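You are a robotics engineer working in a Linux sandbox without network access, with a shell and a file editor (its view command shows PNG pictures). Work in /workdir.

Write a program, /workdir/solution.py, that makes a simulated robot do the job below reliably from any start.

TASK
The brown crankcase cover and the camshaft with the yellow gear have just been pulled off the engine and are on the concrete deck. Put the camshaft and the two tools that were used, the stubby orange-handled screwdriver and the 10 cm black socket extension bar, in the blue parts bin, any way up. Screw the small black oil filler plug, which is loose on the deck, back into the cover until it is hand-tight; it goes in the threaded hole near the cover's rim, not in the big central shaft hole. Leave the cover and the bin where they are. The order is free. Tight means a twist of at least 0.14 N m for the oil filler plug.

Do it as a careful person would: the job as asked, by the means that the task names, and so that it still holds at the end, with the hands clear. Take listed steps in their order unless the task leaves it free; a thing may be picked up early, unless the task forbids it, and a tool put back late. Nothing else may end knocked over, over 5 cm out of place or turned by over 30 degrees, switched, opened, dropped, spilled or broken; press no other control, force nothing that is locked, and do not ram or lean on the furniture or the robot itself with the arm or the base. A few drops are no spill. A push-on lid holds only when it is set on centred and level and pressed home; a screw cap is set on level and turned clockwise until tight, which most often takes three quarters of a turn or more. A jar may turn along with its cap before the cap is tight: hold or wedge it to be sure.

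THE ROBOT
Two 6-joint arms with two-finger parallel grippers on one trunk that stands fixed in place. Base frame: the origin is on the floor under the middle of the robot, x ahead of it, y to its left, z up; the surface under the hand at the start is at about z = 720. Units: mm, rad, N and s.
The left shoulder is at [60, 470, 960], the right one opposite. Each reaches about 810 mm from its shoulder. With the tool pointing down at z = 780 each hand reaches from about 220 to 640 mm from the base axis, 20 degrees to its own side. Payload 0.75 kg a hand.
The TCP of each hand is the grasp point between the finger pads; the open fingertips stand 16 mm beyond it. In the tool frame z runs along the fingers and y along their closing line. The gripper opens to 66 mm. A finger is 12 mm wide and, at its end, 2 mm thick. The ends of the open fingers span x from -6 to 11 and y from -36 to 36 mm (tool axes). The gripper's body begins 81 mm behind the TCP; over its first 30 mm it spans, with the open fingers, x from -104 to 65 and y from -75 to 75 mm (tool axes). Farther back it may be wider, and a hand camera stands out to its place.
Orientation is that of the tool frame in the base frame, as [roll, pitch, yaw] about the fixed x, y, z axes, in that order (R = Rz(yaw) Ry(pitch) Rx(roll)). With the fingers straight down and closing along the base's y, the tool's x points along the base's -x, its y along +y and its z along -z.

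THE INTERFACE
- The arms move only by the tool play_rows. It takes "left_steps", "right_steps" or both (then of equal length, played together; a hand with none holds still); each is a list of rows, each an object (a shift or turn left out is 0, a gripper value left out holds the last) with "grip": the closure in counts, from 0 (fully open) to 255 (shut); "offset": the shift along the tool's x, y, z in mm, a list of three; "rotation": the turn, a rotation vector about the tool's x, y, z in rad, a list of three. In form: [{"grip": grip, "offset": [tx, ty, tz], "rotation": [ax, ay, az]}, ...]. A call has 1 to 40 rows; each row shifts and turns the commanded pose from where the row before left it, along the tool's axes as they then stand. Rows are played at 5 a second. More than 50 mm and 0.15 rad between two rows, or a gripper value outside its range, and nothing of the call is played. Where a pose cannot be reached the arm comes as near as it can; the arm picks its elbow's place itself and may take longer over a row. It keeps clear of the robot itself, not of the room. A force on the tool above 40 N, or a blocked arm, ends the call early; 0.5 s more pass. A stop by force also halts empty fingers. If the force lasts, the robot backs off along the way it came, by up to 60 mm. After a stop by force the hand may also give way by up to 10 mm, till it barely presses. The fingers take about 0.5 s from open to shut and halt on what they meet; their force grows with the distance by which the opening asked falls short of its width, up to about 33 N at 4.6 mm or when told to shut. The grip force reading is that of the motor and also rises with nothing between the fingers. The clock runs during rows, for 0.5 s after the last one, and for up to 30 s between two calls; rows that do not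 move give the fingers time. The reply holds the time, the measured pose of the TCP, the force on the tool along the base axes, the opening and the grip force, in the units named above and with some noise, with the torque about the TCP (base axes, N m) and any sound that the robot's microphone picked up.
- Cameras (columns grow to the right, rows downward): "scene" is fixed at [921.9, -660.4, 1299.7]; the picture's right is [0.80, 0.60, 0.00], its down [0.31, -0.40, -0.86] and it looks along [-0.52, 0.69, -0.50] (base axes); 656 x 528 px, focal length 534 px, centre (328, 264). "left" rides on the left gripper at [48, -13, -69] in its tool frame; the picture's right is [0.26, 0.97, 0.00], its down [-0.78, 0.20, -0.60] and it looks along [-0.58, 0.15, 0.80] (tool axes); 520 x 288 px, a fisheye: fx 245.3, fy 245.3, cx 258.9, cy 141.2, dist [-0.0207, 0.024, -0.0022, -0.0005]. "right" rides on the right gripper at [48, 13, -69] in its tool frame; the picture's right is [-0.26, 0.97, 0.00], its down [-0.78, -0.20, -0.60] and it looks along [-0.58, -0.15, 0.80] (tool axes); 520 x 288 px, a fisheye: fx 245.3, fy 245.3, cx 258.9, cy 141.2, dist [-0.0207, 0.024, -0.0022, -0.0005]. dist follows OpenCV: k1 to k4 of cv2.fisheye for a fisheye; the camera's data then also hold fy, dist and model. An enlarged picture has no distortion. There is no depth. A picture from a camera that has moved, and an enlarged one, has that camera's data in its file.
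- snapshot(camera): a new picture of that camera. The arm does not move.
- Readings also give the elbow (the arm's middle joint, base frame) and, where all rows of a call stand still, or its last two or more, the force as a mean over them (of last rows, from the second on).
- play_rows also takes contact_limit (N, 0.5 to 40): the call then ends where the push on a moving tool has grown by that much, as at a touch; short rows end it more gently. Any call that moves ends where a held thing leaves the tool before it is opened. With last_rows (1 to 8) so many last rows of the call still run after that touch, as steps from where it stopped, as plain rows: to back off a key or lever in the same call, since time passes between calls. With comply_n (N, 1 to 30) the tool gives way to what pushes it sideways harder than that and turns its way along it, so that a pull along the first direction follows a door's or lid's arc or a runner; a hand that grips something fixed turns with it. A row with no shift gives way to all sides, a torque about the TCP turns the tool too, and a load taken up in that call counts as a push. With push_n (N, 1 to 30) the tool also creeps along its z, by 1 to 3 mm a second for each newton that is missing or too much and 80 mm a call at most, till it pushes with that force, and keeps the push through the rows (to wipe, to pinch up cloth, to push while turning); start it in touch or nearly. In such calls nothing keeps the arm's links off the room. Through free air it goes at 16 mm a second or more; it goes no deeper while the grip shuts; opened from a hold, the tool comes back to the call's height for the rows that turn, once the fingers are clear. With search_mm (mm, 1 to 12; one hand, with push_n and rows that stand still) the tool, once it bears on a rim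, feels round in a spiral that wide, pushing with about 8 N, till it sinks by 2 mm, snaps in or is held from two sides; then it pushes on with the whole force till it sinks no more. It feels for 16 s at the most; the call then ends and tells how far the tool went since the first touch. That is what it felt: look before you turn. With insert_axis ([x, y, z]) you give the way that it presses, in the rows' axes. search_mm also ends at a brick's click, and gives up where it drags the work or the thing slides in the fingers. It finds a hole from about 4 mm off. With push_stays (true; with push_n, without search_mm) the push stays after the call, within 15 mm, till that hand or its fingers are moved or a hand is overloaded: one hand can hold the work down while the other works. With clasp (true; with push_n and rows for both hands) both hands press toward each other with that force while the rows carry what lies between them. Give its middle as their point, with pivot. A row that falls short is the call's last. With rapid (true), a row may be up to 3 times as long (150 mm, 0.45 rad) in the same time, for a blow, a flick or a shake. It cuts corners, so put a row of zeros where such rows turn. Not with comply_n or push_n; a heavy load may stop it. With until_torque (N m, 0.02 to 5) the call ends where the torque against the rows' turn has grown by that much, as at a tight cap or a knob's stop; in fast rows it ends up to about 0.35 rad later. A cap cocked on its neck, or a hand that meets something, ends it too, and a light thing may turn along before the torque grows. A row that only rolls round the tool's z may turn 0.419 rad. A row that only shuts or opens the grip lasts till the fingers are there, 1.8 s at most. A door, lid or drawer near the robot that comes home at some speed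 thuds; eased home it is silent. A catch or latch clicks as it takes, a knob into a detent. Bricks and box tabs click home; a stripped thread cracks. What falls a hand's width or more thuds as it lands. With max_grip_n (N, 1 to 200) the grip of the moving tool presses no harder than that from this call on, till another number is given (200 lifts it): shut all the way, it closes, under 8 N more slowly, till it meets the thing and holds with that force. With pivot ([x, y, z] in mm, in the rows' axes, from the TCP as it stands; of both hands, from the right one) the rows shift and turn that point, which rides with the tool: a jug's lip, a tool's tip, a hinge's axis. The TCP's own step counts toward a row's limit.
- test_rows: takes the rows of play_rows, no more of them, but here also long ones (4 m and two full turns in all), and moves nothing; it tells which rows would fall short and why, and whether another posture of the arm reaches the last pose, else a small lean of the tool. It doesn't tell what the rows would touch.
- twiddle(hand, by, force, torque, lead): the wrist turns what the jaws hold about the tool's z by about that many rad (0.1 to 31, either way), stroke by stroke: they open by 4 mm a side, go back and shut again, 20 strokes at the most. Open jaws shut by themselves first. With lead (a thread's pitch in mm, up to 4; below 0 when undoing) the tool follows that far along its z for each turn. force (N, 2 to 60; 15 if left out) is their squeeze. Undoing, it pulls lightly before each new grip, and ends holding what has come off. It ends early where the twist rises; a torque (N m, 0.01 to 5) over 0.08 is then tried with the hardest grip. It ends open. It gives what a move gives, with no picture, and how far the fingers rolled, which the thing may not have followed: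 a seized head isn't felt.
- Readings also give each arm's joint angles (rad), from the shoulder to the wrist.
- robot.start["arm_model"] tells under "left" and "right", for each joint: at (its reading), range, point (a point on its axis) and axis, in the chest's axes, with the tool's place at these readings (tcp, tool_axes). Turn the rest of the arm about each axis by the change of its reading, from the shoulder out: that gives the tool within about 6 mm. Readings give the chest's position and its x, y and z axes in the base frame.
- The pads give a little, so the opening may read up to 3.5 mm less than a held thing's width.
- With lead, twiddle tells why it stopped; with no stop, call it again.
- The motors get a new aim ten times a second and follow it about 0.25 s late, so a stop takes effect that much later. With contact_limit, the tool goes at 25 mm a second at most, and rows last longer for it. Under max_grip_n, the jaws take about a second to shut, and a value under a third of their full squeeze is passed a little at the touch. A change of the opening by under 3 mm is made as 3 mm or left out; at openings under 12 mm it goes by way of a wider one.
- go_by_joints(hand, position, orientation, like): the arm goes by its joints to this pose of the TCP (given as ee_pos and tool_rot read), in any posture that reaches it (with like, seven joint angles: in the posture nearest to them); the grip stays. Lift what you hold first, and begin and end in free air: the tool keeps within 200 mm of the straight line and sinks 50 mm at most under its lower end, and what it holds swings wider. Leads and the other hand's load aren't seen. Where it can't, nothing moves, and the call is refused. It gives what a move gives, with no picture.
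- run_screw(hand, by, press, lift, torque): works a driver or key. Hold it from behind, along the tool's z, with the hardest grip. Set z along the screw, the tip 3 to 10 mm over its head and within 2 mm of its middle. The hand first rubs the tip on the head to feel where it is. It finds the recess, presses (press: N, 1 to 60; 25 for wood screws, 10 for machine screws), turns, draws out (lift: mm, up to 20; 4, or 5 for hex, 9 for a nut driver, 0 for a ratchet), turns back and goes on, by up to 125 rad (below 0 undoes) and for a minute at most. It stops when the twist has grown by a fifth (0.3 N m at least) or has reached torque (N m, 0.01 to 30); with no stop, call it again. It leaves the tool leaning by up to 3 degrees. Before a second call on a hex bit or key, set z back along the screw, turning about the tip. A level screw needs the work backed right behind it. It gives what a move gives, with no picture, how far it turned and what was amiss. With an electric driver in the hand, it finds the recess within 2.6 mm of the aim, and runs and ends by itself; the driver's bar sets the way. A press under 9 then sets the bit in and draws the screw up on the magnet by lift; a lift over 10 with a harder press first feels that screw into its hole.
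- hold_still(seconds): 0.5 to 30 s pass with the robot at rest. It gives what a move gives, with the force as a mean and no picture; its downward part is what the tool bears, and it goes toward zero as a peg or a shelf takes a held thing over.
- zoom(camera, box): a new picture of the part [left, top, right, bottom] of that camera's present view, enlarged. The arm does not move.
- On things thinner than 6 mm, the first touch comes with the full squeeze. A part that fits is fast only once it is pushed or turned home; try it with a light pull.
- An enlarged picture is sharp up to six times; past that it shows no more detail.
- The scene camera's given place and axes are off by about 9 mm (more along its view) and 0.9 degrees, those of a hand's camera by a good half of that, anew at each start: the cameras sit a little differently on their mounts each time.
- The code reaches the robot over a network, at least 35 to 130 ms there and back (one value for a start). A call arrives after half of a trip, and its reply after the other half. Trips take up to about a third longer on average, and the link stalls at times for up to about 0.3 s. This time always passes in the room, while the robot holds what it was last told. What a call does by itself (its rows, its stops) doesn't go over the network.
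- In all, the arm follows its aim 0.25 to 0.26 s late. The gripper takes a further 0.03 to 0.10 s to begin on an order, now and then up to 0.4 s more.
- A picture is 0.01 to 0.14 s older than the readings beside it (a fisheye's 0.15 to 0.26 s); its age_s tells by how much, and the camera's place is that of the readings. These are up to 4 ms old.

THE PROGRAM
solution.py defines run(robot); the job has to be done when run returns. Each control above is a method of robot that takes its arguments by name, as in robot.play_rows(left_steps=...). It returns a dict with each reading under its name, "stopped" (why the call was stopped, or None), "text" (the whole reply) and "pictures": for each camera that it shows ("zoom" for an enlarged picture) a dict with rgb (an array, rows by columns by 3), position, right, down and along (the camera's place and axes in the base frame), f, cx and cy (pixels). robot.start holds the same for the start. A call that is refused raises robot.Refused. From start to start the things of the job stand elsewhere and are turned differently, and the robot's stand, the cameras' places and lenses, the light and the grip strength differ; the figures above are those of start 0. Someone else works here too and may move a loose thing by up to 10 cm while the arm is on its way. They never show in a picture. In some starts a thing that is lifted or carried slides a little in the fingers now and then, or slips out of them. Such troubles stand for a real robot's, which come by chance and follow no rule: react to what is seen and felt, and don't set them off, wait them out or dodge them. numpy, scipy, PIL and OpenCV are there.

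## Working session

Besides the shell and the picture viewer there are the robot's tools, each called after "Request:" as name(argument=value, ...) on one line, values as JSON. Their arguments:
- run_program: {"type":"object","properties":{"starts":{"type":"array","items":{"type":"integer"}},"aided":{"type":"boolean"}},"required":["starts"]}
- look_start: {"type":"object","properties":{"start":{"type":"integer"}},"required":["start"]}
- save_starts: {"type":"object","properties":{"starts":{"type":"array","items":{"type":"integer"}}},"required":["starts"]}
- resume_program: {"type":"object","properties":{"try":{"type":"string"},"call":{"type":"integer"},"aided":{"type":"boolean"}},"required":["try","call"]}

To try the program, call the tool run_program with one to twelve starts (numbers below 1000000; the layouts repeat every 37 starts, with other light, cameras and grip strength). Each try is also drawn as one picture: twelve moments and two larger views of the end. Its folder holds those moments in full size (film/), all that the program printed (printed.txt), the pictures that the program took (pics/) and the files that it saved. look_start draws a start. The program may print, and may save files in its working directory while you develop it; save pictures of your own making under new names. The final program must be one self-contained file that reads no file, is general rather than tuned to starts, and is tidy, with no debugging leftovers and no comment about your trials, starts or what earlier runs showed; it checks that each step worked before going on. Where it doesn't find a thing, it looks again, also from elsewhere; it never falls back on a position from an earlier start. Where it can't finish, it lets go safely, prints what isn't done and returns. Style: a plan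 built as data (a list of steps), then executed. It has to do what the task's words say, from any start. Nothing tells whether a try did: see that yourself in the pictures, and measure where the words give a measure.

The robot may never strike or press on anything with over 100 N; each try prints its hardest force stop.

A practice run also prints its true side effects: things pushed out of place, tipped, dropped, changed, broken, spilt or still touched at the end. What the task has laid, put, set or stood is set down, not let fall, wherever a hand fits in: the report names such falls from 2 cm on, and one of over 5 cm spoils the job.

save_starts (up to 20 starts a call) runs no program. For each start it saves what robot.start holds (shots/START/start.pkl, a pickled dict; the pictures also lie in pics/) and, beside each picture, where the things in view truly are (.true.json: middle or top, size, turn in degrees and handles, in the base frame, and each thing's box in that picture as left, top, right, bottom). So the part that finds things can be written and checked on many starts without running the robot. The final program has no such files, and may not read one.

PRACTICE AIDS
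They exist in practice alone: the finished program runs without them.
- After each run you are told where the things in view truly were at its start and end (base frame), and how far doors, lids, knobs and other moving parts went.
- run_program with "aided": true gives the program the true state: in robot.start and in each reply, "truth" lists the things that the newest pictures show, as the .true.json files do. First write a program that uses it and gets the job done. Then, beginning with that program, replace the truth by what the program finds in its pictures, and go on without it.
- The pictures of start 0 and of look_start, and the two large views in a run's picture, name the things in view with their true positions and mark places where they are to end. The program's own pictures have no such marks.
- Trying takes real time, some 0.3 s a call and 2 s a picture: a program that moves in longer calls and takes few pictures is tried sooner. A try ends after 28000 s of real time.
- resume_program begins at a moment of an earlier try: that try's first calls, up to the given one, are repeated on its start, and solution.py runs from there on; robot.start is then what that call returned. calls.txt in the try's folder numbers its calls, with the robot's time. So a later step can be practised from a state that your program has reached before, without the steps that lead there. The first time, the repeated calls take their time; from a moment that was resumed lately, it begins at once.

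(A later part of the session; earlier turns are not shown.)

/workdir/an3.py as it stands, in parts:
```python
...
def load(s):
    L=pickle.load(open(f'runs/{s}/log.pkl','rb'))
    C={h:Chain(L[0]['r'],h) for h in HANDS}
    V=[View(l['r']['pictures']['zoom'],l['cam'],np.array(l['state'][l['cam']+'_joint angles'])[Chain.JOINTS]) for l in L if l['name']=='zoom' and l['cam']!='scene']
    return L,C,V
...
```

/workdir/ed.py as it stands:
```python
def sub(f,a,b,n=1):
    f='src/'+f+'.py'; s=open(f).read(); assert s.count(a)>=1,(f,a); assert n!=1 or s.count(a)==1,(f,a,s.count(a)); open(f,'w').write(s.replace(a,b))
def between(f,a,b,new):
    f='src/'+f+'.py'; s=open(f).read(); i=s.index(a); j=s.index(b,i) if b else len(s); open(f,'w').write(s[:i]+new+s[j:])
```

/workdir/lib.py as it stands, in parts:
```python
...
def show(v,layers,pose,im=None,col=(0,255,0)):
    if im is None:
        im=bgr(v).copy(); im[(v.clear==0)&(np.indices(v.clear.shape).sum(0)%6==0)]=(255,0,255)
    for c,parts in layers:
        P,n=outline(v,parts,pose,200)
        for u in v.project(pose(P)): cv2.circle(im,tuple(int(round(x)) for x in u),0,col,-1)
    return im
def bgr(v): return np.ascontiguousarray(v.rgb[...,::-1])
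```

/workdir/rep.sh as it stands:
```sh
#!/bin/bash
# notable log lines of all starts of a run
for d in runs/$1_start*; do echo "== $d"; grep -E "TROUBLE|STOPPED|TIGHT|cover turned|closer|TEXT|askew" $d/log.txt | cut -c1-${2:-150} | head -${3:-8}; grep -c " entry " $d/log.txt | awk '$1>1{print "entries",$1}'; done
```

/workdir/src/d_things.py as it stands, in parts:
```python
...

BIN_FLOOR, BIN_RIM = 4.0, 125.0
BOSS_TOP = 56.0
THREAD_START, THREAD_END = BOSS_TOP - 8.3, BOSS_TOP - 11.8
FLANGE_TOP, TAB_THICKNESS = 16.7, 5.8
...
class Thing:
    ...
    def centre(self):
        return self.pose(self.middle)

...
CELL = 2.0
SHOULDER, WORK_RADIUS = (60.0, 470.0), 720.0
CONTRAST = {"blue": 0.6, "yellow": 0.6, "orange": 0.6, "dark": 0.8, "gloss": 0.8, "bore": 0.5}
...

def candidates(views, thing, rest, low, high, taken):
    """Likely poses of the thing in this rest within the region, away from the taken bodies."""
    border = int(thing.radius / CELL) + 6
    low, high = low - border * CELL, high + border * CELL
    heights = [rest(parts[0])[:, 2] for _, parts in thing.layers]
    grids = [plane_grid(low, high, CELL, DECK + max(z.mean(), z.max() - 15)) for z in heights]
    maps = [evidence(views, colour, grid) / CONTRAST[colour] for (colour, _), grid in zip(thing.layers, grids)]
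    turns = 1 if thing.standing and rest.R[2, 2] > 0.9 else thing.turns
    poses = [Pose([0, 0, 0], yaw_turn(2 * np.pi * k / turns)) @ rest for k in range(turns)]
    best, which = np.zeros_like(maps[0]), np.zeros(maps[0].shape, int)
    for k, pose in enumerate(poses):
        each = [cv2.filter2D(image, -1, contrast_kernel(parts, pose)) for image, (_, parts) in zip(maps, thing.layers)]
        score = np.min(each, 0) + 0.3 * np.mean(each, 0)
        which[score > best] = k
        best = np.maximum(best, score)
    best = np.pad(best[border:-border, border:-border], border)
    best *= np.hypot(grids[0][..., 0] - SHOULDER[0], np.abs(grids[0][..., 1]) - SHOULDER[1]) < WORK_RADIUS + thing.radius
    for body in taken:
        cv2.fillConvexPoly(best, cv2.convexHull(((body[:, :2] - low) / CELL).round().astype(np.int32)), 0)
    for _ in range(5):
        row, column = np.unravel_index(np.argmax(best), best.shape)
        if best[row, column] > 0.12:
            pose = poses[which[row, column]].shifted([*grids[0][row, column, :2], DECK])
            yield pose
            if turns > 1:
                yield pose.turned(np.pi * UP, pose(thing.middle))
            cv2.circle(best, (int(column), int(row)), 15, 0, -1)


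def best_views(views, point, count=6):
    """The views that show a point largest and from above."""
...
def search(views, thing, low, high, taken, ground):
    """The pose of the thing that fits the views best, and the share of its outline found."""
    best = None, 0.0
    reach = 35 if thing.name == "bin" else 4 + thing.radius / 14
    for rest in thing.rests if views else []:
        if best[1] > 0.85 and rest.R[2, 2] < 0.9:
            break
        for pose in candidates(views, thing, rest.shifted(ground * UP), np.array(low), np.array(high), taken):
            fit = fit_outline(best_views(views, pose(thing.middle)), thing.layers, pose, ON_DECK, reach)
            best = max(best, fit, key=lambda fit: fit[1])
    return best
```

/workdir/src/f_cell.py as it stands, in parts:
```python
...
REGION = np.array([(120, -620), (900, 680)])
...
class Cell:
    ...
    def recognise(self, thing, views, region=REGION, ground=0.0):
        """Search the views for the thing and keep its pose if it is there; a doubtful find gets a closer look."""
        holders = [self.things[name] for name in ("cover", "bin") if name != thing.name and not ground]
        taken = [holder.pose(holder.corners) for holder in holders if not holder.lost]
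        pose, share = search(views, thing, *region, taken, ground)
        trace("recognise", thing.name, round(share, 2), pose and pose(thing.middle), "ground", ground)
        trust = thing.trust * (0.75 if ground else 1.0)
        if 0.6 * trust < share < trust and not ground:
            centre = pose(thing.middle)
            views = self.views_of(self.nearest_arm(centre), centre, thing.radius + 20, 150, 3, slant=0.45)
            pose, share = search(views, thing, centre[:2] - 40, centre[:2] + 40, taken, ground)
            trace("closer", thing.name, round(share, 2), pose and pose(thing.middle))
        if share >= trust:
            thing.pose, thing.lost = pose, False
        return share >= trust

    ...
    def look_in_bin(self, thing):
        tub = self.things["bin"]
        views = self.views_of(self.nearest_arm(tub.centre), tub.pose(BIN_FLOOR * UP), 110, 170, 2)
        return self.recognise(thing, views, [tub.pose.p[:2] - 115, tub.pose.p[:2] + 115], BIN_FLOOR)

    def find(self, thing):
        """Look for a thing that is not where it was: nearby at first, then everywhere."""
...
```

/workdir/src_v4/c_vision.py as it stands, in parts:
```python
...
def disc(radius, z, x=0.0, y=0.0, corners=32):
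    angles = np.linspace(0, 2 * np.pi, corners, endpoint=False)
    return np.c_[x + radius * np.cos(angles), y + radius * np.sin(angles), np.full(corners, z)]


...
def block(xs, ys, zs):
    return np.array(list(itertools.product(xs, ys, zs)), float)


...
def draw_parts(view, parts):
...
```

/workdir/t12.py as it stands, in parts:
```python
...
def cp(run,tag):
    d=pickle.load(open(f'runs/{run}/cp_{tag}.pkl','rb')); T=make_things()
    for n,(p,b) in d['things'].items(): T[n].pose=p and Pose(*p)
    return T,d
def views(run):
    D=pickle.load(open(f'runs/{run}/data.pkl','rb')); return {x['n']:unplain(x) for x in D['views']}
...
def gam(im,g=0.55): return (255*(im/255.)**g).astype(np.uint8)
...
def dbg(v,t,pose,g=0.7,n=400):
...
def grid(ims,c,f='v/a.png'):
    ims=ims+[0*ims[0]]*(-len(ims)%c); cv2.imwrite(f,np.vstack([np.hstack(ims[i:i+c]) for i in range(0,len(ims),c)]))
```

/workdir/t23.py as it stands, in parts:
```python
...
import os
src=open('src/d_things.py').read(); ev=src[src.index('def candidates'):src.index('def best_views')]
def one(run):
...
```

Request:
run_program(starts=[85,89,93,96,100,101,104,106], aided=true)

```text
start 85: the program ran to its end; ended at 683 s after 379 calls; force stops 0; side effects: none; picture: runs/037_start85/film.png
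truly, at the start (base frame, mm): camshaft middle [336.0, 189.0, 793.0], turned -95.0 degrees; parts bin top [600.0, 321.0, 724.0], turned -128.0 degrees; stubby screwdriver middle [224.0, 195.0, 734.0], turned -111.0 degrees; parts bin middle [600.0, 321.0, 782.0], turned -128.0 degrees; extension bar middle [246.0, -19.0, 729.0], turned -49.0 degrees; crankcase cover middle [567.0, -2.0, 748.0], turned 86.0 degrees; oil filler plug middle [550.0, -290.0, 738.0], turned 0.0 degrees
truly, at the end (base frame, mm): camshaft middle [626.0, 313.0, 797.0], turned 67.0 degrees; parts bin top [600.0, 321.0, 724.0], turned -128.0 degrees; stubby screwdriver middle [573.0, 329.0, 750.0], turned -43.0 degrees; parts bin middle [600.0, 321.0, 782.0], turned -128.0 degrees; extension bar middle [573.0, 342.0, 733.0], turned -145.0 degrees; crankcase cover middle [571.0, -3.0, 748.0], turned 86.0 degrees; plaster flake middle [354.0, 609.0, 721.0], turned -40.0 degrees
Done: survey the deck.
Done: put the extension bar in the bin.
Done: put the screwdriver in the bin.
Done: put the camshaft in the bin.
Done: set the filler plug in its hole.
The plug stands fast against 0.38 N m.
Done: screw the filler plug tight.
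Done: move the hands clear.
The job is done.

start 89: the program ran to its end; ended at 574 s after 347 calls; force stops 0; side effects: none; picture: runs/037_start89/film.png
truly, at the start (base frame, mm): camshaft middle [386.0, 257.0, 793.0], turned 126.0 degrees; parts bin top [679.0, 304.0, 724.0], turned 139.0 degrees; stubby screwdriver middle [470.0, 411.0, 734.0], turned 34.0 degrees; parts bin middle [679.0, 304.0, 782.0], turned 139.0 degrees; extension bar middle [294.0, 56.0, 729.0], turned -48.0 degrees; crankcase cover middle [550.0, -5.0, 748.0], turned -16.0 degrees
truly, at the end (base frame, mm): camshaft middle [645.0, 280.0, 797.0], turned 159.0 degrees; parts bin top [679.0, 304.0, 724.0], turned 139.0 degrees; stubby screwdriver middle [680.0, 314.0, 737.0], turned 136.0 degrees; parts bin middle [679.0, 304.0, 782.0], turned 139.0 degrees; extension bar middle [703.0, 322.0, 729.0], turned -8.0 degrees; crankcase cover middle [550.0, 3.0, 748.0], turned -20.0 degrees; plaster flake middle [404.0, 659.0, 721.0], turned -40.0 degrees
Done: survey the deck.
Done: put the extension bar in the bin.
Done: put the screwdriver in the bin.
Done: put the camshaft in the bin.
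Done: set the filler plug in its hole.
The plug stands fast against 0.47 N m.
Done: screw the filler plug tight.
Done: move the hands clear.
The job is done.

start 93: the program ran to its end; ended at 568 s after 346 calls; force stops 0; side effects: none; picture: runs/037_start93/film.png
truly, at the start (base frame, mm): camshaft middle [410.0, 154.0, 793.0], turned 161.0 degrees; parts bin top [612.0, 230.0, 724.0], turned -36.0 degrees; stubby screwdriver middle [337.0, 339.0, 734.0], turned -116.0 degrees; parts bin middle [612.0, 230.0, 782.0], turned -36.0 degrees; extension bar middle [293.0, 62.0, 729.0], turned -15.0 degrees; crankcase cover middle [487.0, -180.0, 748.0], turned -174.0 degrees
truly, at the end (base frame, mm): camshaft middle [625.0, 258.0, 797.0], turned 124.0 degrees; parts bin top [612.0, 230.0, 724.0], turned -36.0 degrees; stubby screwdriver middle [592.0, 196.0, 737.0], turned 124.0 degrees; parts bin middle [612.0, 230.0, 782.0], turned -36.0 degrees; extension bar middle [606.0, 209.0, 733.0], turned 91.0 degrees; crankcase cover middle [486.0, -183.0, 748.0], turned -174.0 degrees; plaster flake middle [404.0, 559.0, 721.0], turned -40.0 degrees
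Done: survey the deck.
Done: put the extension bar in the bin.
Done: put the screwdriver in the bin.
Done: put the camshaft in the bin.
Done: set the filler plug in its hole.
The plug stands fast against 0.32 N m.
Done: screw the filler plug tight.
Done: move the hands clear.
The job is done.

start 96: the program ran to its end; ended at 819 s after 441 calls; force stops 0; side effects: stubby screwdriver was let fall 3 cm into its place; picture: runs/037_start96/film.png
truly, at the start (base frame, mm): camshaft middle [345.0, 307.0, 793.0], turned 104.0 degrees; parts bin top [702.0, 275.0, 724.0], turned 106.0 degrees; stubby screwdriver middle [309.0, 507.0, 734.0], turned 90.0 degrees; parts bin middle [702.0, 275.0, 782.0], turned 106.0 degrees; extension bar middle [465.0, 256.0, 729.0], turned -153.0 degrees; crankcase cover middle [464.0, -24.0, 748.0], turned 163.0 degrees
truly, at the end (base frame, mm): camshaft middle [666.0, 256.0, 797.0], turned -9.0 degrees; parts bin top [702.0, 275.0, 724.0], turned 106.0 degrees; stubby screwdriver middle [771.0, 290.0, 737.0], turned 87.0 degrees; parts bin middle [702.0, 275.0, 782.0], turned 106.0 degrees; extension bar middle [684.0, 309.0, 729.0], turned 36.0 degrees; crankcase cover middle [469.0, -16.0, 748.0], turned 163.0 degrees; plaster flake middle [404.0, 709.0, 721.0], turned -40.0 degrees
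Done: survey the deck.
Done: put the extension bar in the bin.
Done: put the screwdriver in the bin.
Done: put the camshaft in the bin.
Done: set the filler plug in its hole.
The plug stands fast against 0.43 N m.
Done: screw the filler plug tight.
Done: move the hands clear.
The job is done.

start 100: the program ran to its end; ended at 590 s after 353 calls; force stops 0; side effects: none; picture: runs/037_start100/film.png
truly, at the start (base frame, mm): camshaft middle [350.0, 211.0, 793.0], turned -78.0 degrees; parts bin top [642.0, 209.0, 724.0], turned -78.0 degrees; stubby screwdriver middle [476.0, 411.0, 734.0], turned 50.0 degrees; parts bin middle [642.0, 209.0, 782.0], turned -78.0 degrees; extension bar middle [294.0, 71.0, 729.0], turned -126.0 degrees; crankcase cover middle [569.0, -109.0, 748.0], turned 25.0 degrees; oil filler plug middle [600.0, -290.0, 738.0], turned 0.0 degrees
truly, at the end (base frame, mm): camshaft middle [576.0, 203.0, 797.0], turned -134.0 degrees; parts bin top [642.0, 209.0, 724.0], turned -78.0 degrees; parts bin middle [642.0, 209.0, 782.0], turned -78.0 degrees; extension bar middle [602.0, 195.0, 733.0], turned 50.0 degrees; crankcase cover middle [561.0, -121.0, 748.0], turned 24.0 degrees; plaster flake middle [404.0, 609.0, 721.0], turned -40.0 degrees; oil filler plug middle [507.0, -190.0, 782.0], turned -60.0 degrees
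Done: survey the deck.
Done: put the extension bar in the bin.
Done: put the screwdriver in the bin.
Done: put the camshaft in the bin.
Done: set the filler plug in its hole.
The plug stands fast against 0.40 N m.
Done: screw the filler plug tight.
Done: move the hands clear.
The job is done.

start 101: the program ran to its end; ended at 648 s after 359 calls; force stops 0; side effects: none; picture: runs/037_start101/film.png
truly, at the start (base frame, mm): camshaft middle [355.0, 173.0, 793.0], turned 2.0 degrees; parts bin top [634.0, 263.0, 724.0], turned 105.0 degrees; stubby screwdriver middle [338.0, 287.0, 734.0], turned -79.0 degrees; parts bin middle [634.0, 263.0, 782.0], turned 105.0 degrees; extension bar middle [324.0, 10.0, 729.0], turned 116.0 degrees; crankcase cover middle [564.0, -105.0, 748.0], turned 3.0 degrees
truly, at the end (base frame, mm): camshaft middle [593.0, 260.0, 797.0], turned -6.0 degrees; parts bin top [634.0, 263.0, 724.0], turned 105.0 degrees; stubby screwdriver middle [643.0, 274.0, 737.0], turned 84.0 degrees; parts bin middle [634.0, 263.0, 782.0], turned 105.0 degrees; extension bar middle [685.0, 270.0, 731.0], turned -86.0 degrees; crankcase cover middle [564.0, -103.0, 748.0], turned -1.0 degrees; plaster flake middle [404.0, 559.0, 721.0], turned -40.0 degrees; oil filler plug middle [485.0, -142.0, 782.0], turned -114.0 degrees
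Done: survey the deck.
Done: put the extension bar in the bin.
Done: put the screwdriver in the bin.
Done: put the camshaft in the bin.
Done: set the filler plug in its hole.
The plug stands fast against 0.38 N m.
Done: screw the filler plug tight.
Done: move the hands clear.
The job is done.

start 104: the program ran to its end; ended at 733 s after 439 calls; force stops 1, the hardest at 40 N; side effects: none; picture: runs/037_start104/film.png
truly, at the start (base frame, mm): camshaft middle [326.0, 233.0, 793.0], turned -102.0 degrees; stubby screwdriver middle [391.0, 394.0, 734.0], turned -4.0 degrees; parts bin middle [617.0, 178.0, 782.0], turned -18.0 degrees; extension bar middle [262.0, 37.0, 729.0], turned 12.0 degrees; crankcase cover middle [546.0, -94.0, 748.0], turned -7.0 degrees; oil filler plug middle [550.0, -290.0, 738.0], turned 0.0 degrees
truly, at the end (base frame, mm): camshaft middle [617.0, 216.0, 797.0], turned -36.0 degrees; stubby screwdriver middle [604.0, 137.0, 737.0], turned -178.0 degrees; parts bin middle [617.0, 178.0, 782.0], turned -18.0 degrees; extension bar middle [615.0, 170.0, 733.0], turned -45.0 degrees; crankcase cover middle [538.0, -99.0, 748.0], turned -10.0 degrees; plaster flake middle [354.0, 609.0, 721.0], turned -40.0 degrees; oil filler plug middle [455.0, -126.0, 782.0], turned -151.0 degrees
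Done: survey the deck.
Trouble (put the extension bar in the bin): the bar did not stay in the bin.
Trouble (put the extension bar in the bin): no hand can take the bar where it lies.
Trouble (put the extension bar in the bin): no hand can take the bar where it lies.
Trouble (put the extension bar in the bin): no hand can take the bar where it lies.
Trouble (put the extension bar in the bin): no hand can take the bar where it lies.
Done: put the screwdriver in the bin.
Done: put the camshaft in the bin.
Trouble (set the filler plug in its hole): the right arm was stopped: stopped in row 7 (right hand): the force on the tool passed its limit at 40 N (the readings are from after the stop); the commanded pose is now the measured one.
Done: set the filler plug in its hole.
The plug stands fast against 0.35 N m.
Done: screw the filler plug tight.
Done: move the hands clear.
NOT done: put the extension bar in the bin.

start 106: the program ran to its end; ended at 593 s after 354 calls; force stops 0; side effects: extension bar was let fall 3 cm into its place; picture: runs/037_start106/film.png
truly, at the start (base frame, mm): camshaft middle [291.0, 194.0, 793.0], turned 83.0 degrees; parts bin top [670.0, 288.0, 724.0], turned 123.0 degrees; stubby screwdriver middle [413.0, 388.0, 734.0], turned -176.0 degrees; parts bin middle [670.0, 288.0, 782.0], turned 123.0 degrees; extension bar middle [411.0, 210.0, 729.0], turned -167.0 degrees; crankcase cover middle [442.0, -96.0, 748.0], turned 9.0 degrees
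truly, at the end (base frame, mm): camshaft middle [623.0, 275.0, 797.0], turned -17.0 degrees; parts bin top [669.0, 289.0, 724.0], turned 123.0 degrees; stubby screwdriver middle [690.0, 292.0, 737.0], turned 117.0 degrees; parts bin middle [669.0, 289.0, 782.0], turned 123.0 degrees; extension bar middle [649.0, 274.0, 729.0], turned 158.0 degrees; crankcase cover middle [441.0, -100.0, 748.0], turned 10.0 degrees; plaster flake middle [404.0, 609.0, 721.0], turned -40.0 degrees; oil filler plug middle [372.0, -154.0, 782.0], turned -100.0 degrees
Done: survey the deck.
Done: put the extension bar in the bin.
Done: put the screwdriver in the bin.
Done: put the camshaft in the bin.
Done: set the filler plug in its hole.
The plug stands fast against 0.36 N m.
Done: screw the filler plug tight.
Done: move the hands clear.
The job is done.
```

```bash
cd /workdir && ./rep.sh 037 170 10; echo; grep -n -E "recognise|closer|confirm|at place|MOVED|TROUBLE" runs/037_start104/log.txt | cut -c1-170 | head -30
```

```text
== runs/037_start100
[172 307s]   askew 0.82 0.82 1.0
[321 526s]   askew 0.78 0.76 2.0
[352 583s]   askew 0.78 0.78 2.0
== runs/037_start101
== runs/037_start104
[96 141s] TROUBLE the bar did not stay in the bin
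[98 145s] TROUBLE no hand can take the bar where it lies
[100 162s] TROUBLE no hand can take the bar where it lies
[102 178s] TROUBLE no hand can take the bar where it lies
[104 194s] TROUBLE no hand can take the bar where it lies
[191 372s] STOPPED stopped in row 7 (right hand): the force on the tool passed its limit at 40 N  insert_plug>enter_hole>follow
[191 372s] TROUBLE the right arm was stopped: stopped in row 7 (right hand): the force on
[194 375s] TIGHT [ 1.9  1.9 20. ] 0 15 back_off>follow
[231 435s]   askew 0.81 0.8 2.0
== runs/037_start106
== runs/037_start85
[351 632s]   cover turned [ 0.1  0.2 -0.1] [-0.8 -0.4 -0.2] | cra 571,-3,748 y86 t0 | oil 607,-84,782 y40 t0 
== runs/037_start89
[318 515s]   askew 0.78 0.81 3.0
[346 567s]   askew 0.76 0.77 1.0
== runs/037_start93
== runs/037_start96
[415 765s]   cover turned [ 0.   0.  -0.2] [ 0.5 -0.3  0. ] | cra 468,-18,748 y164 t0 | oil 555,1,782 y47 t0 
entries 2

1:[45 39s] recognise cover 0.91 [539.7 -84.7 749. ] ground 0.0
2:[45 39s] recognise bin 0.97 [621.7 183.  782.7] ground 0.0
3:[45 39s] recognise camshaft 0.96 [329.9 236.1 792.6] ground 0.0
4:[45 39s] recognise screwdriver 0.91 [393.9 396.9 734.6] ground 0.0
5:[45 39s] recognise bar 0.95 [270.   43.5 726.7] ground 0.0
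6:[45 39s] recognise plug 1.0 [ 558.2 -285.3  738.3] ground 0.0
8:[50 78s] confirm bar 1.0 [-1.7 -2.4 -0.1]
10:[59 94s] confirm bin 0.84 [ 0.8 -0.2  0.2]
12:[61 98s] at place [-0.7 -0.7 -3.8] spare 4 lean 23.0 foot, middle 0.0 32.0
13:[62 99s] MOVED extension bar [611. 171. 754.] [615. 170. 733.] t 1 put_in_bin>set_down>let_go>grip
15:[71 119s] recognise bar 0.6 [623.5 174.6 730.7] ground 4.0
16:[96 141s] recognise bar 0.91 [ 802.1 -571.5  726.5] ground 0.0
17:[96 141s] TROUBLE the bar did not stay in the bin
18:[98 145s] TROUBLE no hand can take the bar where it lies
19:[100 162s] TROUBLE no hand can take the bar where it lies
20:[102 178s] TROUBLE no hand can take the bar where it lies
21:[104 194s] TROUBLE no hand can take the bar where it lies
23:[111 225s] confirm screwdriver 0.84 [-0.4  0.2 -0. ]
27:[121 244s] confirm bin 0.93 [-0.2 -0.6  0. ]
28:[123 248s] at place [-0.9 -0.2 -4.1] spare 4 lean 28.0 foot, middle 2.0 32.0
29:[124 249s] MOVED stubby screwdriver [597. 133. 752.] [604. 137. 737.] t 23 put_in_bin>set_down>let_go>grip
31:[133 267s] recognise screwdriver 0.89 [609.5 141.4 737.4] ground 4.0
33:[137 280s] confirm camshaft 0.76 [0.8 0.2 0.1]
37:[148 296s] confirm bin 0.85 [-1.7  1.1  0.6]
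38:[150 301s] at place [0.1 0.5 0.2] spare 16 lean 29.0 foot, middle 0.0 74.0
39:[160 315s] recognise camshaft 0.89 [622.5 220.2 797.3] ground 4.0
41:[170 341s] confirm cover 0.99 [-1.8  3.8 -0.7]
42:[174 349s] confirm plug 0.98 [-0.2  0.3 -0.2]
46:[186 364s] confirm cover 1.0 [ 1.1 -1.3  0.1]
50:[191 372s] TROUBLE the right arm was stopped: stopped in row 7 (right hand): the force on
```

```bash
cd /workdir && export OMP_NUM_THREADS=1 OPENBLAS_NUM_THREADS=1 && cat > t29.py <<'E'
exec(open('t12.py').read())
V=views('037_start104'); T,d=cp('037_start104',1)
print(list(V)[:45])
bar=T['bar']
vs=[v for n,v in V.items() if 72<=n<=96]
ims=[dbg(v,bar,bar.pose) for v in best_views(vs,bar.centre)]
ims+=[cv2.resize(gam(bgr(v),0.8),(400,400)) for v in best_views(vs,bar.centre)][:2]
vs=[v for n,v in V.items() if 63<=n<=71]
tub=T['bin']
pose,share=search(vs,bar,tub.pose.p[:2]-115,tub.pose.p[:2]+115,[],BIN_FLOOR); print(share)
ims+=[dbg(v,bar,pose) for v in vs]+[cv2.resize(gam(bgr(v),0.8),(400,400)) for v in vs]
grid(ims,4)
E
python3 t29.py
```

```text
[4, 5, 9, 10, 14, 15, 19, 20, 24, 25, 29, 30, 34, 35, 39, 40, 44, 45, 50, 59, 68, 71, 75, 76, 80, 81, 85, 86, 90, 91, 95, 96, 111, 121, 130, 133, 137, 144, 147, 148, 157, 160, 164, 167, 170]
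0.597892268056348
```

View /workdir/v/a.png

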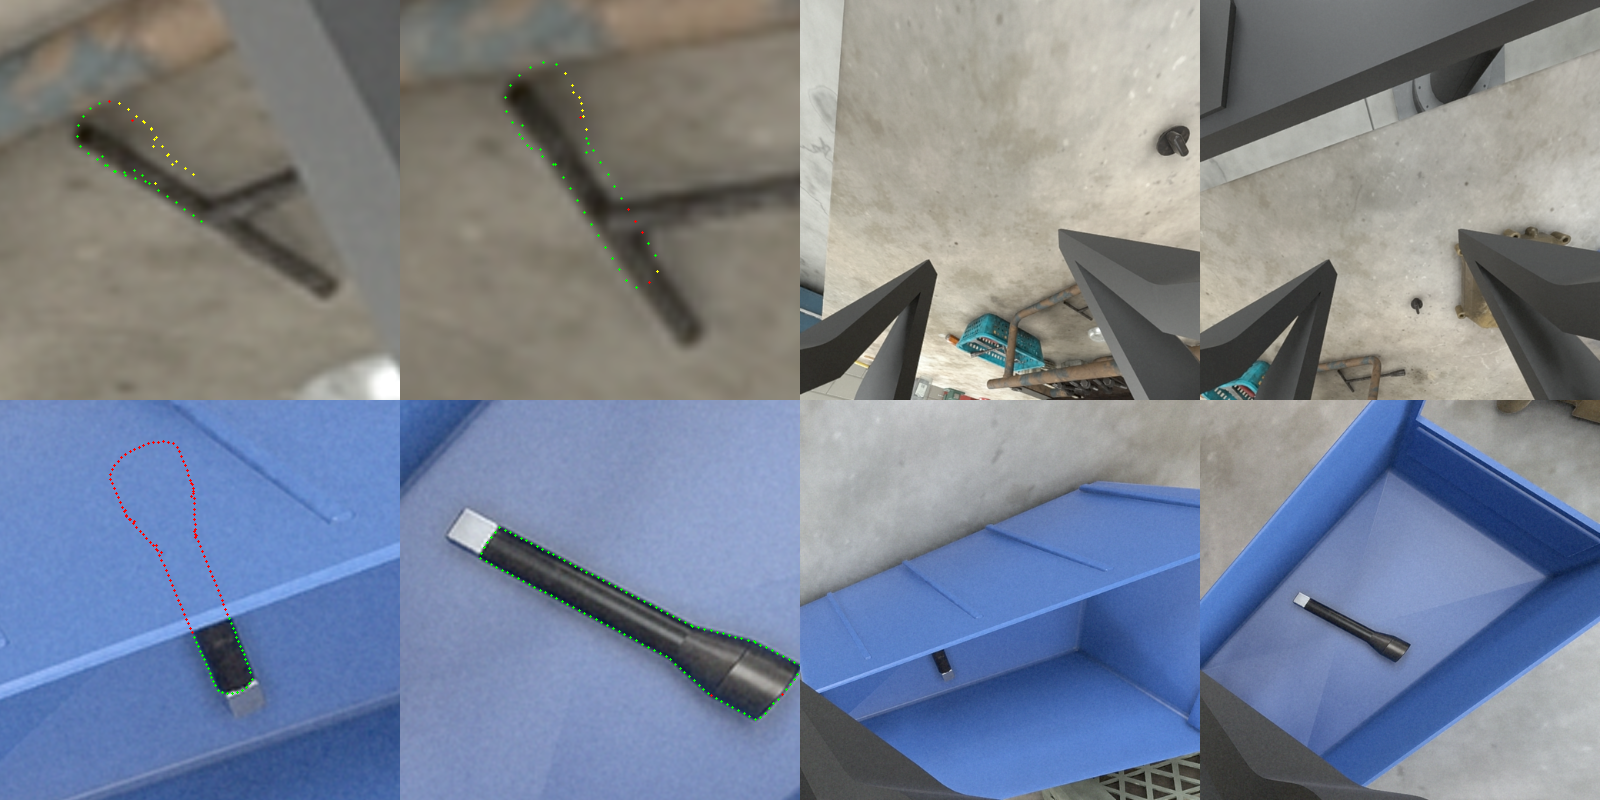

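```bash
cd /workdir && sed -n 43,62p runs/037_start104/log.txt | cut -c1-200; grep -h FORCE runs/037_start*/log.txt | cut -c1-120 | head -20; python3 - <<'E'
import json,glob,numpy as np
from collections import defaultdict
D=defaultdict(list)
for f in glob.glob('shots/*/pics/*.true.json')+glob.glob('shots/*/*.true.json'):
    J=json.load(open(f))
    J=J if isinstance(J,list) else J.get('things',J)
    for t in J:
        c=t.get('centre') or t.get('middle')
        if c: D[t['name']].append(np.hypot(c[0]-60,abs(c[1])-470))
for k,v in D.items(): print(k,len(v),round(min(v)),round(max(v)))
E
```

```text
[178 354s] at grasp right [-0.3  0.6 -0.9] lean 23.0
[182 358s] held plug 1.0 slid 2.0 w 5.9 [12.2  0.9 33.5]
[185 364s] held plug 0.94 slid 0.8 w 5.9 [12.8  0.7 33.8]
[186 364s] confirm cover 1.0 [ 1.1 -1.3  0.1]
[189 369s]   stage -1 [ 1.8  1.6 -0.1] [-9.1, -10.0, 6.2]
[190 370s]   stage -4 [-0.5 -0.2 -2. ] [17.1, 18.9, -7.1]
[191 372s] STOPPED stopped in row 7 (right hand): the force on the tool passed its limit at 40 N  insert_plug>enter_hole>follow
[191 372s] TROUBLE the right arm was stopped: stopped in row 7 (right hand): the force on
[194 375s] TIGHT [ 1.9  1.9 20. ] 0 15 back_off>follow
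[204 393s] confirm cover 1.0 [-2.3 -0.2  0.1]
[207 404s] held plug 0.65 slid 9.3 w 5.9 [16.   0.8 42.4]
[208 404s] confirm cover 1.0 [-1.3  1.9  0.1]
[211 407s] held plug 0.75 slid 2.1 w 5.9 [15.4  1.  44.1]
[212 407s] confirm cover 1.0 [0.1 0.4 0.1]
[216 413s]   stage -1 [2.1 2.  0. ] [0.9, 4.5, 6.8]
[217 415s]   stage -4 [ 0.2 -0.6 -2.2] [16.4, 18.8, -7.3]
[218 418s] FORCE right 31 [-20.7, -22.9, 5.8] q2 1.10 insert_plug>enter_hole>follow
[218 418s]   stage -10 [-1.6 -1.4 -8.3] [-20.7, -22.9, 5.8]
[218 418s] entry -90.0 [-1.6 -1.4 -8.3] lean 22.0 | cra 542,-95,748 y-7 t0 | oil 460,-127,786 y-51 t0 
[231 435s]   askew 0.81 0.8 2.0
[60 100s] FORCE left 28 [-24.7, 13.0, -3.4] q2 0.95 put_in_bin>bring>carry_over>travel
[67 109s] FORCE left 28 [23.0, -14.1, -8.9] q2 1.07 put_in_bin>set_down>let_go>follow
[69 114s] FORCE left 30 [28.1, -10.4, 0.9] q2 1.11 put_in_bin>look_in_bin>views_of>travel
[72 118s] FORCE left 28 [-23.0, 15.5, -5.9] q2 0.95 put_in_bin>look_in_bin>views_of>travel
[94 166s] FORCE left 32 [28.2, -16.0, -0.8] q2 0.98 put_in_bin>look_in_bin>views_of>travel
[112 207s] FORCE left 29 [-23.7, 13.2, -9.0] q2 1.00 put_in_bin>bring>carry_over>travel
[132 245s] FORCE right 30 [25.8, 15.7, -2.6] q2 1.10 insert_plug>sight>views_of>travel
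[159 290s] FORCE right 33 [-26.5, -18.7, 8.3] q2 1.09 insert_plug>enter_hole>follow
[164 298s] FORCE right 31 [-24.0, -20.2, -1.9] q2 0.89 insert_plug>sight_plug>views_of>travel
[165 299s] FORCE right 28 [-21.9, -17.7, -0.6] q2 0.89 insert_plug>sight_plug>views_of>rest
[194 342s] FORCE right 30 [-23.4, -19.0, -0.7] q2 0.91 pin_plug>disengage>sight_plug>views_of>travel
[230 393s] FORCE right 30 [-22.9, -18.7, -2.3] q2 0.92 pin_plug>disengage>sight_plug>views_of>travel
[231 394s] FORCE right 28 [-21.6, -18.1, -0.9] q2 0.92 >spin_plug>disengage>sight_plug>views_of>rest
[261 438s] FORCE right 30 [-23.1, -19.5, -1.4] q2 0.93 pin_plug>disengage>sight_plug>views_of>travel
[292 483s] FORCE right 29 [-22.9, -17.3, -0.7] q2 0.96 pin_plug>disengage>sight_plug>views_of>travel
[319 525s] FORCE right 29 [-22.2, -18.0, -1.1] q2 0.98 pin_plug>disengage>sight_plug>views_of>travel
[322 529s] FORCE right 29 [20.6, 19.9, 1.4] q2 1.09 screw_plug>tighten_plug>find>views_of>travel
[350 582s] FORCE right 29 [-22.0, -18.3, -0.6] q2 1.02 m_stroke>disengage>sight_plug>views_of>travel
[160 306s] FORCE right 32 [-22.7, -21.8, 4.9] q2 1.08 insert_plug>enter_hole>follow
[225 413s] FORCE right 29 [-25.3, -13.4, -1.4] q2 0.99 pin_plug>disengage>sight_plug>views_of>travel
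camshaft 111 277 543
stubby screwdriver 111 195 523
parts bin 111 521 695
extension bar 111 335 530
crankcase cover 111 309 693
oil filler plug 66 202 653
cover bolt 18 698 704
```

```bash
cd /workdir && export OMP_NUM_THREADS=1 OPENBLAS_NUM_THREADS=1 && cat > t30.py <<'E'
exec(open('t12.py').read())
for r in sys.argv[1:]:
    try: V=views(r); T,d=cp(r,0)
    except Exception as e: continue
    vs=[v for n,v in V.items() if n<=45]
    out=[]
    for name in('bar','plug','screwdriver','camshaft'):
        t=T[name]; taken=[T[h].pose(T[h].corners) for h in('cover','bin')]+[disc(t.radius+25,0,*t.centre[:2])]
        p,s=search(vs,t,*REGION,taken,0.0)
        c=p(t.middle) if p else np.zeros(3)
        out.append('%s %.2f (%d,%d) d%d'%(name[:3],s,c[0],c[1],np.hypot(c[0]-60,abs(c[1])-470)))
    print(r,' | '.join(out),flush=True)
E
(python3 t30.py $(ls runs | grep -E "^037") > v/o1.txt &  python3 t30.py $(ls runs | grep -E "^03[34]") > v/o2.txt; wait); cat v/o1.txt v/o2.txt
```

```text
037_start100 bar 0.61 (822,-590) d772 | plu 0.61 (449,371) d401 | scr 0.34 (790,-470) d730 | cam 0.24 (803,616) d757
037_start101 bar 0.46 (642,-333) d598 | plu 0.51 (327,333) d299 | scr 0.25 (837,548) d781 | cam 0.14 (795,580) d744
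037_start104 bar 0.76 (813,-570) d759 | plu 0.47 (798,-392) d742 | scr 0.33 (822,626) d778 | cam 0.14 (695,559) d641
037_start106 bar 0.73 (820,-575) d767 | plu 0.50 (454,393) d401 | scr 0.39 (763,-518) d705 | cam 0.16 (806,604) d758
037_start85 bar 0.73 (795,-433) d736 | plu 0.54 (792,-397) d736 | scr 0.36 (749,-462) d689 | cam 0.20 (764,617) d719
037_start89 bar 0.38 (632,-237) d617 | plu 0.72 (424,390) d372 | scr 0.29 (752,564) d698 | cam 0.19 (794,671) d762
037_start93 bar 0.58 (815,-620) d770 | plu 0.42 (355,386) d306 | scr 0.34 (807,-503) d748 | cam 0.17 (798,596) d749
037_start96 bar 0.64 (826,-480) d766 | plu 0.61 (312,462) d252 | scr 0.40 (767,-587) d717 | cam 0.00 (0,0) d473
033_start1 bar 0.83 (795,-577) d742 | plu 0.54 (374,168) d435 | scr 0.33 (822,619) d777 | cam 0.24 (754,625) d711
033_start10 bar 0.44 (692,-290) d657 | plu 0.46 (456,291) d435 | scr 0.44 (815,-485) d756 | cam 0.00 (0,0) d473
033_start18 bar 0.38 (163,-485) d104 | plu 0.32 (357,74) d494 | scr 0.46 (822,-412) d764 | cam 0.00 (0,0) d473
033_start20 bar 0.64 (788,-539) d732 | plu 0.57 (227,288) d246 | scr 0.29 (821,625) d777 | cam 0.13 (775,627) d732
033_start23 bar 0.39 (639,-341) d593 | plu 0.28 (148,-561) d127 | scr 0.21 (284,83) d446 | cam 0.26 (797,576) d745
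033_start31 bar 0.86 (796,-424) d737 | plu 0.59 (794,-389) d738 | scr 0.45 (760,-454) d700 | cam 0.27 (760,637) d720
034_start40 bar 0.61 (790,-384) d735 | plu 0.69 (303,485) d243 | scr 0.33 (818,665) d783 | cam 0.17 (758,644) d720
034_start42 bar 0.43 (636,-244) d619 | plu 0.44 (367,12) d551 | scr 0.32 (760,-487) d700 | cam 0.14 (732,593) d683
034_start46 bar 0.39 (141,-577) d135 | plu 0.47 (349,459) d289 | scr 0.32 (797,-413) d739 | cam 0.00 (0,0) d473
034_start50 bar 0.36 (593,-178) d607 | plu 0.48 (189,663) d233 | scr 0.30 (717,-563) d664 | cam 0.11 (700,622) d658Traceback (most recent call last):
  File "/workdir/t30.py", line 8, in <module>
    t=T[name]; taken=[T[h].pose(T[h].corners) for h in('cover','bin')]+[disc(t.radius+25,0,*t.centre[:2])]
                      ~~~~~~~~~^^^^^^^^^^^^^^
TypeError: 'NoneType' object is not callable
```

```bash
cd /workdir && export OMP_NUM_THREADS=1 OPENBLAS_NUM_THREADS=1 && cp -r src src_v5 && python3 - <<'E'
from ed import *
sub('d_things','SHOULDER, WORK_RADIUS = (60.0, 470.0), 720.0','SHOULDER, WORK_RADIUS = (60.0, 470.0), 710.0')
sub('d_things','''def candidates(views, thing, rest, low, high, taken):''','''def within_reach(thing, points):
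    """Tell whether the thing could be part of the job if it lay at these points."""
    away = np.hypot(points[..., 0] - SHOULDER[0], np.abs(points[..., 1]) - SHOULDER[1])
    return away < WORK_RADIUS + (0 if thing.lying else thing.radius)


def candidates(views, thing, rest, low, high, taken):''')
sub('d_things','''    best = np.pad(best[border:-border, border:-border], border)
    best *= np.hypot(grids[0][..., 0] - SHOULDER[0], np.abs(grids[0][..., 1]) - SHOULDER[1]) < WORK_RADIUS + thing.radius
''','''    best = np.pad(best[border:-border, border:-border], border) * within_reach(thing, grids[0])
''')
sub('d_things','''            best = max(best, fit, key=lambda fit: fit[1])
''','''            if fit[1] > best[1] and within_reach(thing, fit[0].p):
                best = fit
''')
sub('d_things','''BIN_FLOOR, BIN_RIM = 4.0, 125.0
''','''BIN_FLOOR, BIN_RIM = 4.0, 125.0
BIN_MOUTH = np.vstack([block((-70, 70), (-80, 112), (BIN_RIM,)), block((-70, 70), (-112,), (70,))])
''')
sub('f_cell','''        holders = [self.things[name] for name in ("cover", "bin") if name != thing.name and not ground]
        taken = [holder.pose(holder.corners) for holder in holders if not holder.lost]
''','''        larger = [other for other in self.things.values() if other is not thing and other.radius > min(thing.radius, 100)]
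        taken = [other.pose(other.corners) for other in larger if not other.lost and not ground]
''')
sub('f_cell','''110, 170, 2)
''','''110, 170, 2)
        for view in views:
            view.clear &= draw_parts(view, [tub.pose(BIN_MOUTH)])
''')
E
cat > t31.py <<'E'
exec(open('t12.py').read())
import re
ims=[]
for r in sys.argv[1:]:
    V=views(r); out=[]
    L=[l for l in open(f'runs/{r}/log.txt') if 'ground 4.0' in l]
    for l in L:
        n=int(l[1:].split()[0]); name=l.split()[3]; old=l.split()[4]
        T,d=cp(r,0); tub=cp(r,1)[0]['bin']
        vs=[V[k] for k in sorted(V) if k<=n][-2:]
        for v in vs: v.clear=v.clear&draw_parts(v,[tub.pose(BIN_MOUTH)])
        p,s=search(vs,T[name],tub.pose.p[:2]-115,tub.pose.p[:2]+115,[],BIN_FLOOR)
        out.append('%s %s->%.2f'%(name[:3],old,s))
        if name=='screwdriver':
          for v in vs:
            im=show(v,T[name].layers,p) if p else bgr(v); ims.append(cv2.resize(im,(330,330),interpolation=cv2.INTER_AREA))
    print(r,' | '.join(out),flush=True)
grid(ims[:18],6)
E
python3 t31.py $(ls runs | grep -E "^03[37]")
```

```text
033_start1 bar 0.92->0.92 | scr 0.83->0.83 | cam 0.84->0.86
033_start10 bar 0.93->0.93 | scr 0.9->0.46 | cam 0.84->0.84
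033_start18 bar 0.96->0.96 | scr 0.86->0.86 | cam 0.73->0.73
033_start20 bar 0.9->0.90 | scr 0.98->0.98 | cam 0.92->0.92
033_start23 bar 0.96->0.96 | scr 0.91->0.91 | cam 0.85->0.14
033_start31 bar 0.98->0.98 | scr 0.93->0.93 | cam 0.88->0.85
037_start100 bar 0.85->0.85 | scr 0.79->0.58 | cam 0.85->0.85
037_start101 bar 0.83->0.83 | scr 0.85->0.85 | cam 0.95->0.94
037_start104 bar 0.6->0.76 | scr 0.89->0.89 | cam 0.89->0.91
037_start106 bar 0.94->0.94 | scr 0.87->0.87 | cam 0.88->0.87
037_start85 bar 0.95->0.95 | scr 0.74->0.74 | cam 0.9->0.92
037_start89 bar 0.76->0.87 | scr 0.83->0.83 | cam 0.97->0.97
037_start93 bar 0.97->0.97 | scr 0.62->0.62 | cam 0.74->0.77
037_start96 bar 0.46->1.00 | scr 0.88->0.00 | cam 0.91->0.95
```

```bash
cd /workdir && export OMP_NUM_THREADS=1 OPENBLAS_NUM_THREADS=1 && python3 - <<'E'
from ed import *
between('d_things','def within_reach(','def candidates(','''def from_shoulder(points):
    return np.hypot(points[..., 0] - SHOULDER[0], np.abs(points[..., 1]) - SHOULDER[1])


''')
sub('d_things','def candidates(views, thing, rest, low, high, taken):','def candidates(views, thing, rest, low, high, taken, farthest):')
sub('d_things','* within_reach(thing, grids[0])','* (from_shoulder(grids[0]) < farthest)')
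sub('d_things','within_reach(thing, fit[0].p)','from_shoulder(fit[0].p) < farthest')
sub('d_things','np.array(low), np.array(high), taken):','np.array(low), np.array(high), taken, farthest):')
sub('d_things','''    for rest in thing.rests if views else []:''','''    farthest = WORK_RADIUS + (0 if thing.lying and not ground else 160)
    for rest in thing.rests if views else []:''')
E
python3 t31.py $(ls runs | grep -E "^03[37]")
```

```text
033_start1 bar 0.92->0.92 | scr 0.83->0.83 | cam 0.84->0.86
033_start10 bar 0.93->0.93 | scr 0.9->0.90 | cam 0.84->0.84
033_start18 bar 0.96->0.96 | scr 0.86->0.86 | cam 0.73->0.73
033_start20 bar 0.9->0.90 | scr 0.98->0.98 | cam 0.92->0.92
033_start23 bar 0.96->0.96 | scr 0.91->0.91 | cam 0.85->0.85
033_start31 bar 0.98->0.98 | scr 0.93->0.93 | cam 0.88->0.85
037_start100 bar 0.85->0.85 | scr 0.79->0.58 | cam 0.85->0.85
037_start101 bar 0.83->0.83 | scr 0.85->0.85 | cam 0.95->0.94
037_start104 bar 0.6->0.76 | scr 0.89->0.89 | cam 0.89->0.91
037_start106 bar 0.94->0.94 | scr 0.87->0.87 | cam 0.88->0.87
037_start85 bar 0.95->0.95 | scr 0.74->0.74 | cam 0.9->0.92
037_start89 bar 0.76->0.87 | scr 0.83->0.83 | cam 0.97->0.97
037_start93 bar 0.97->0.97 | scr 0.62->0.62 | cam 0.74->0.77
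037_start96 bar 0.46->1.00 | scr 0.88->0.88 | cam 0.91->0.95
```

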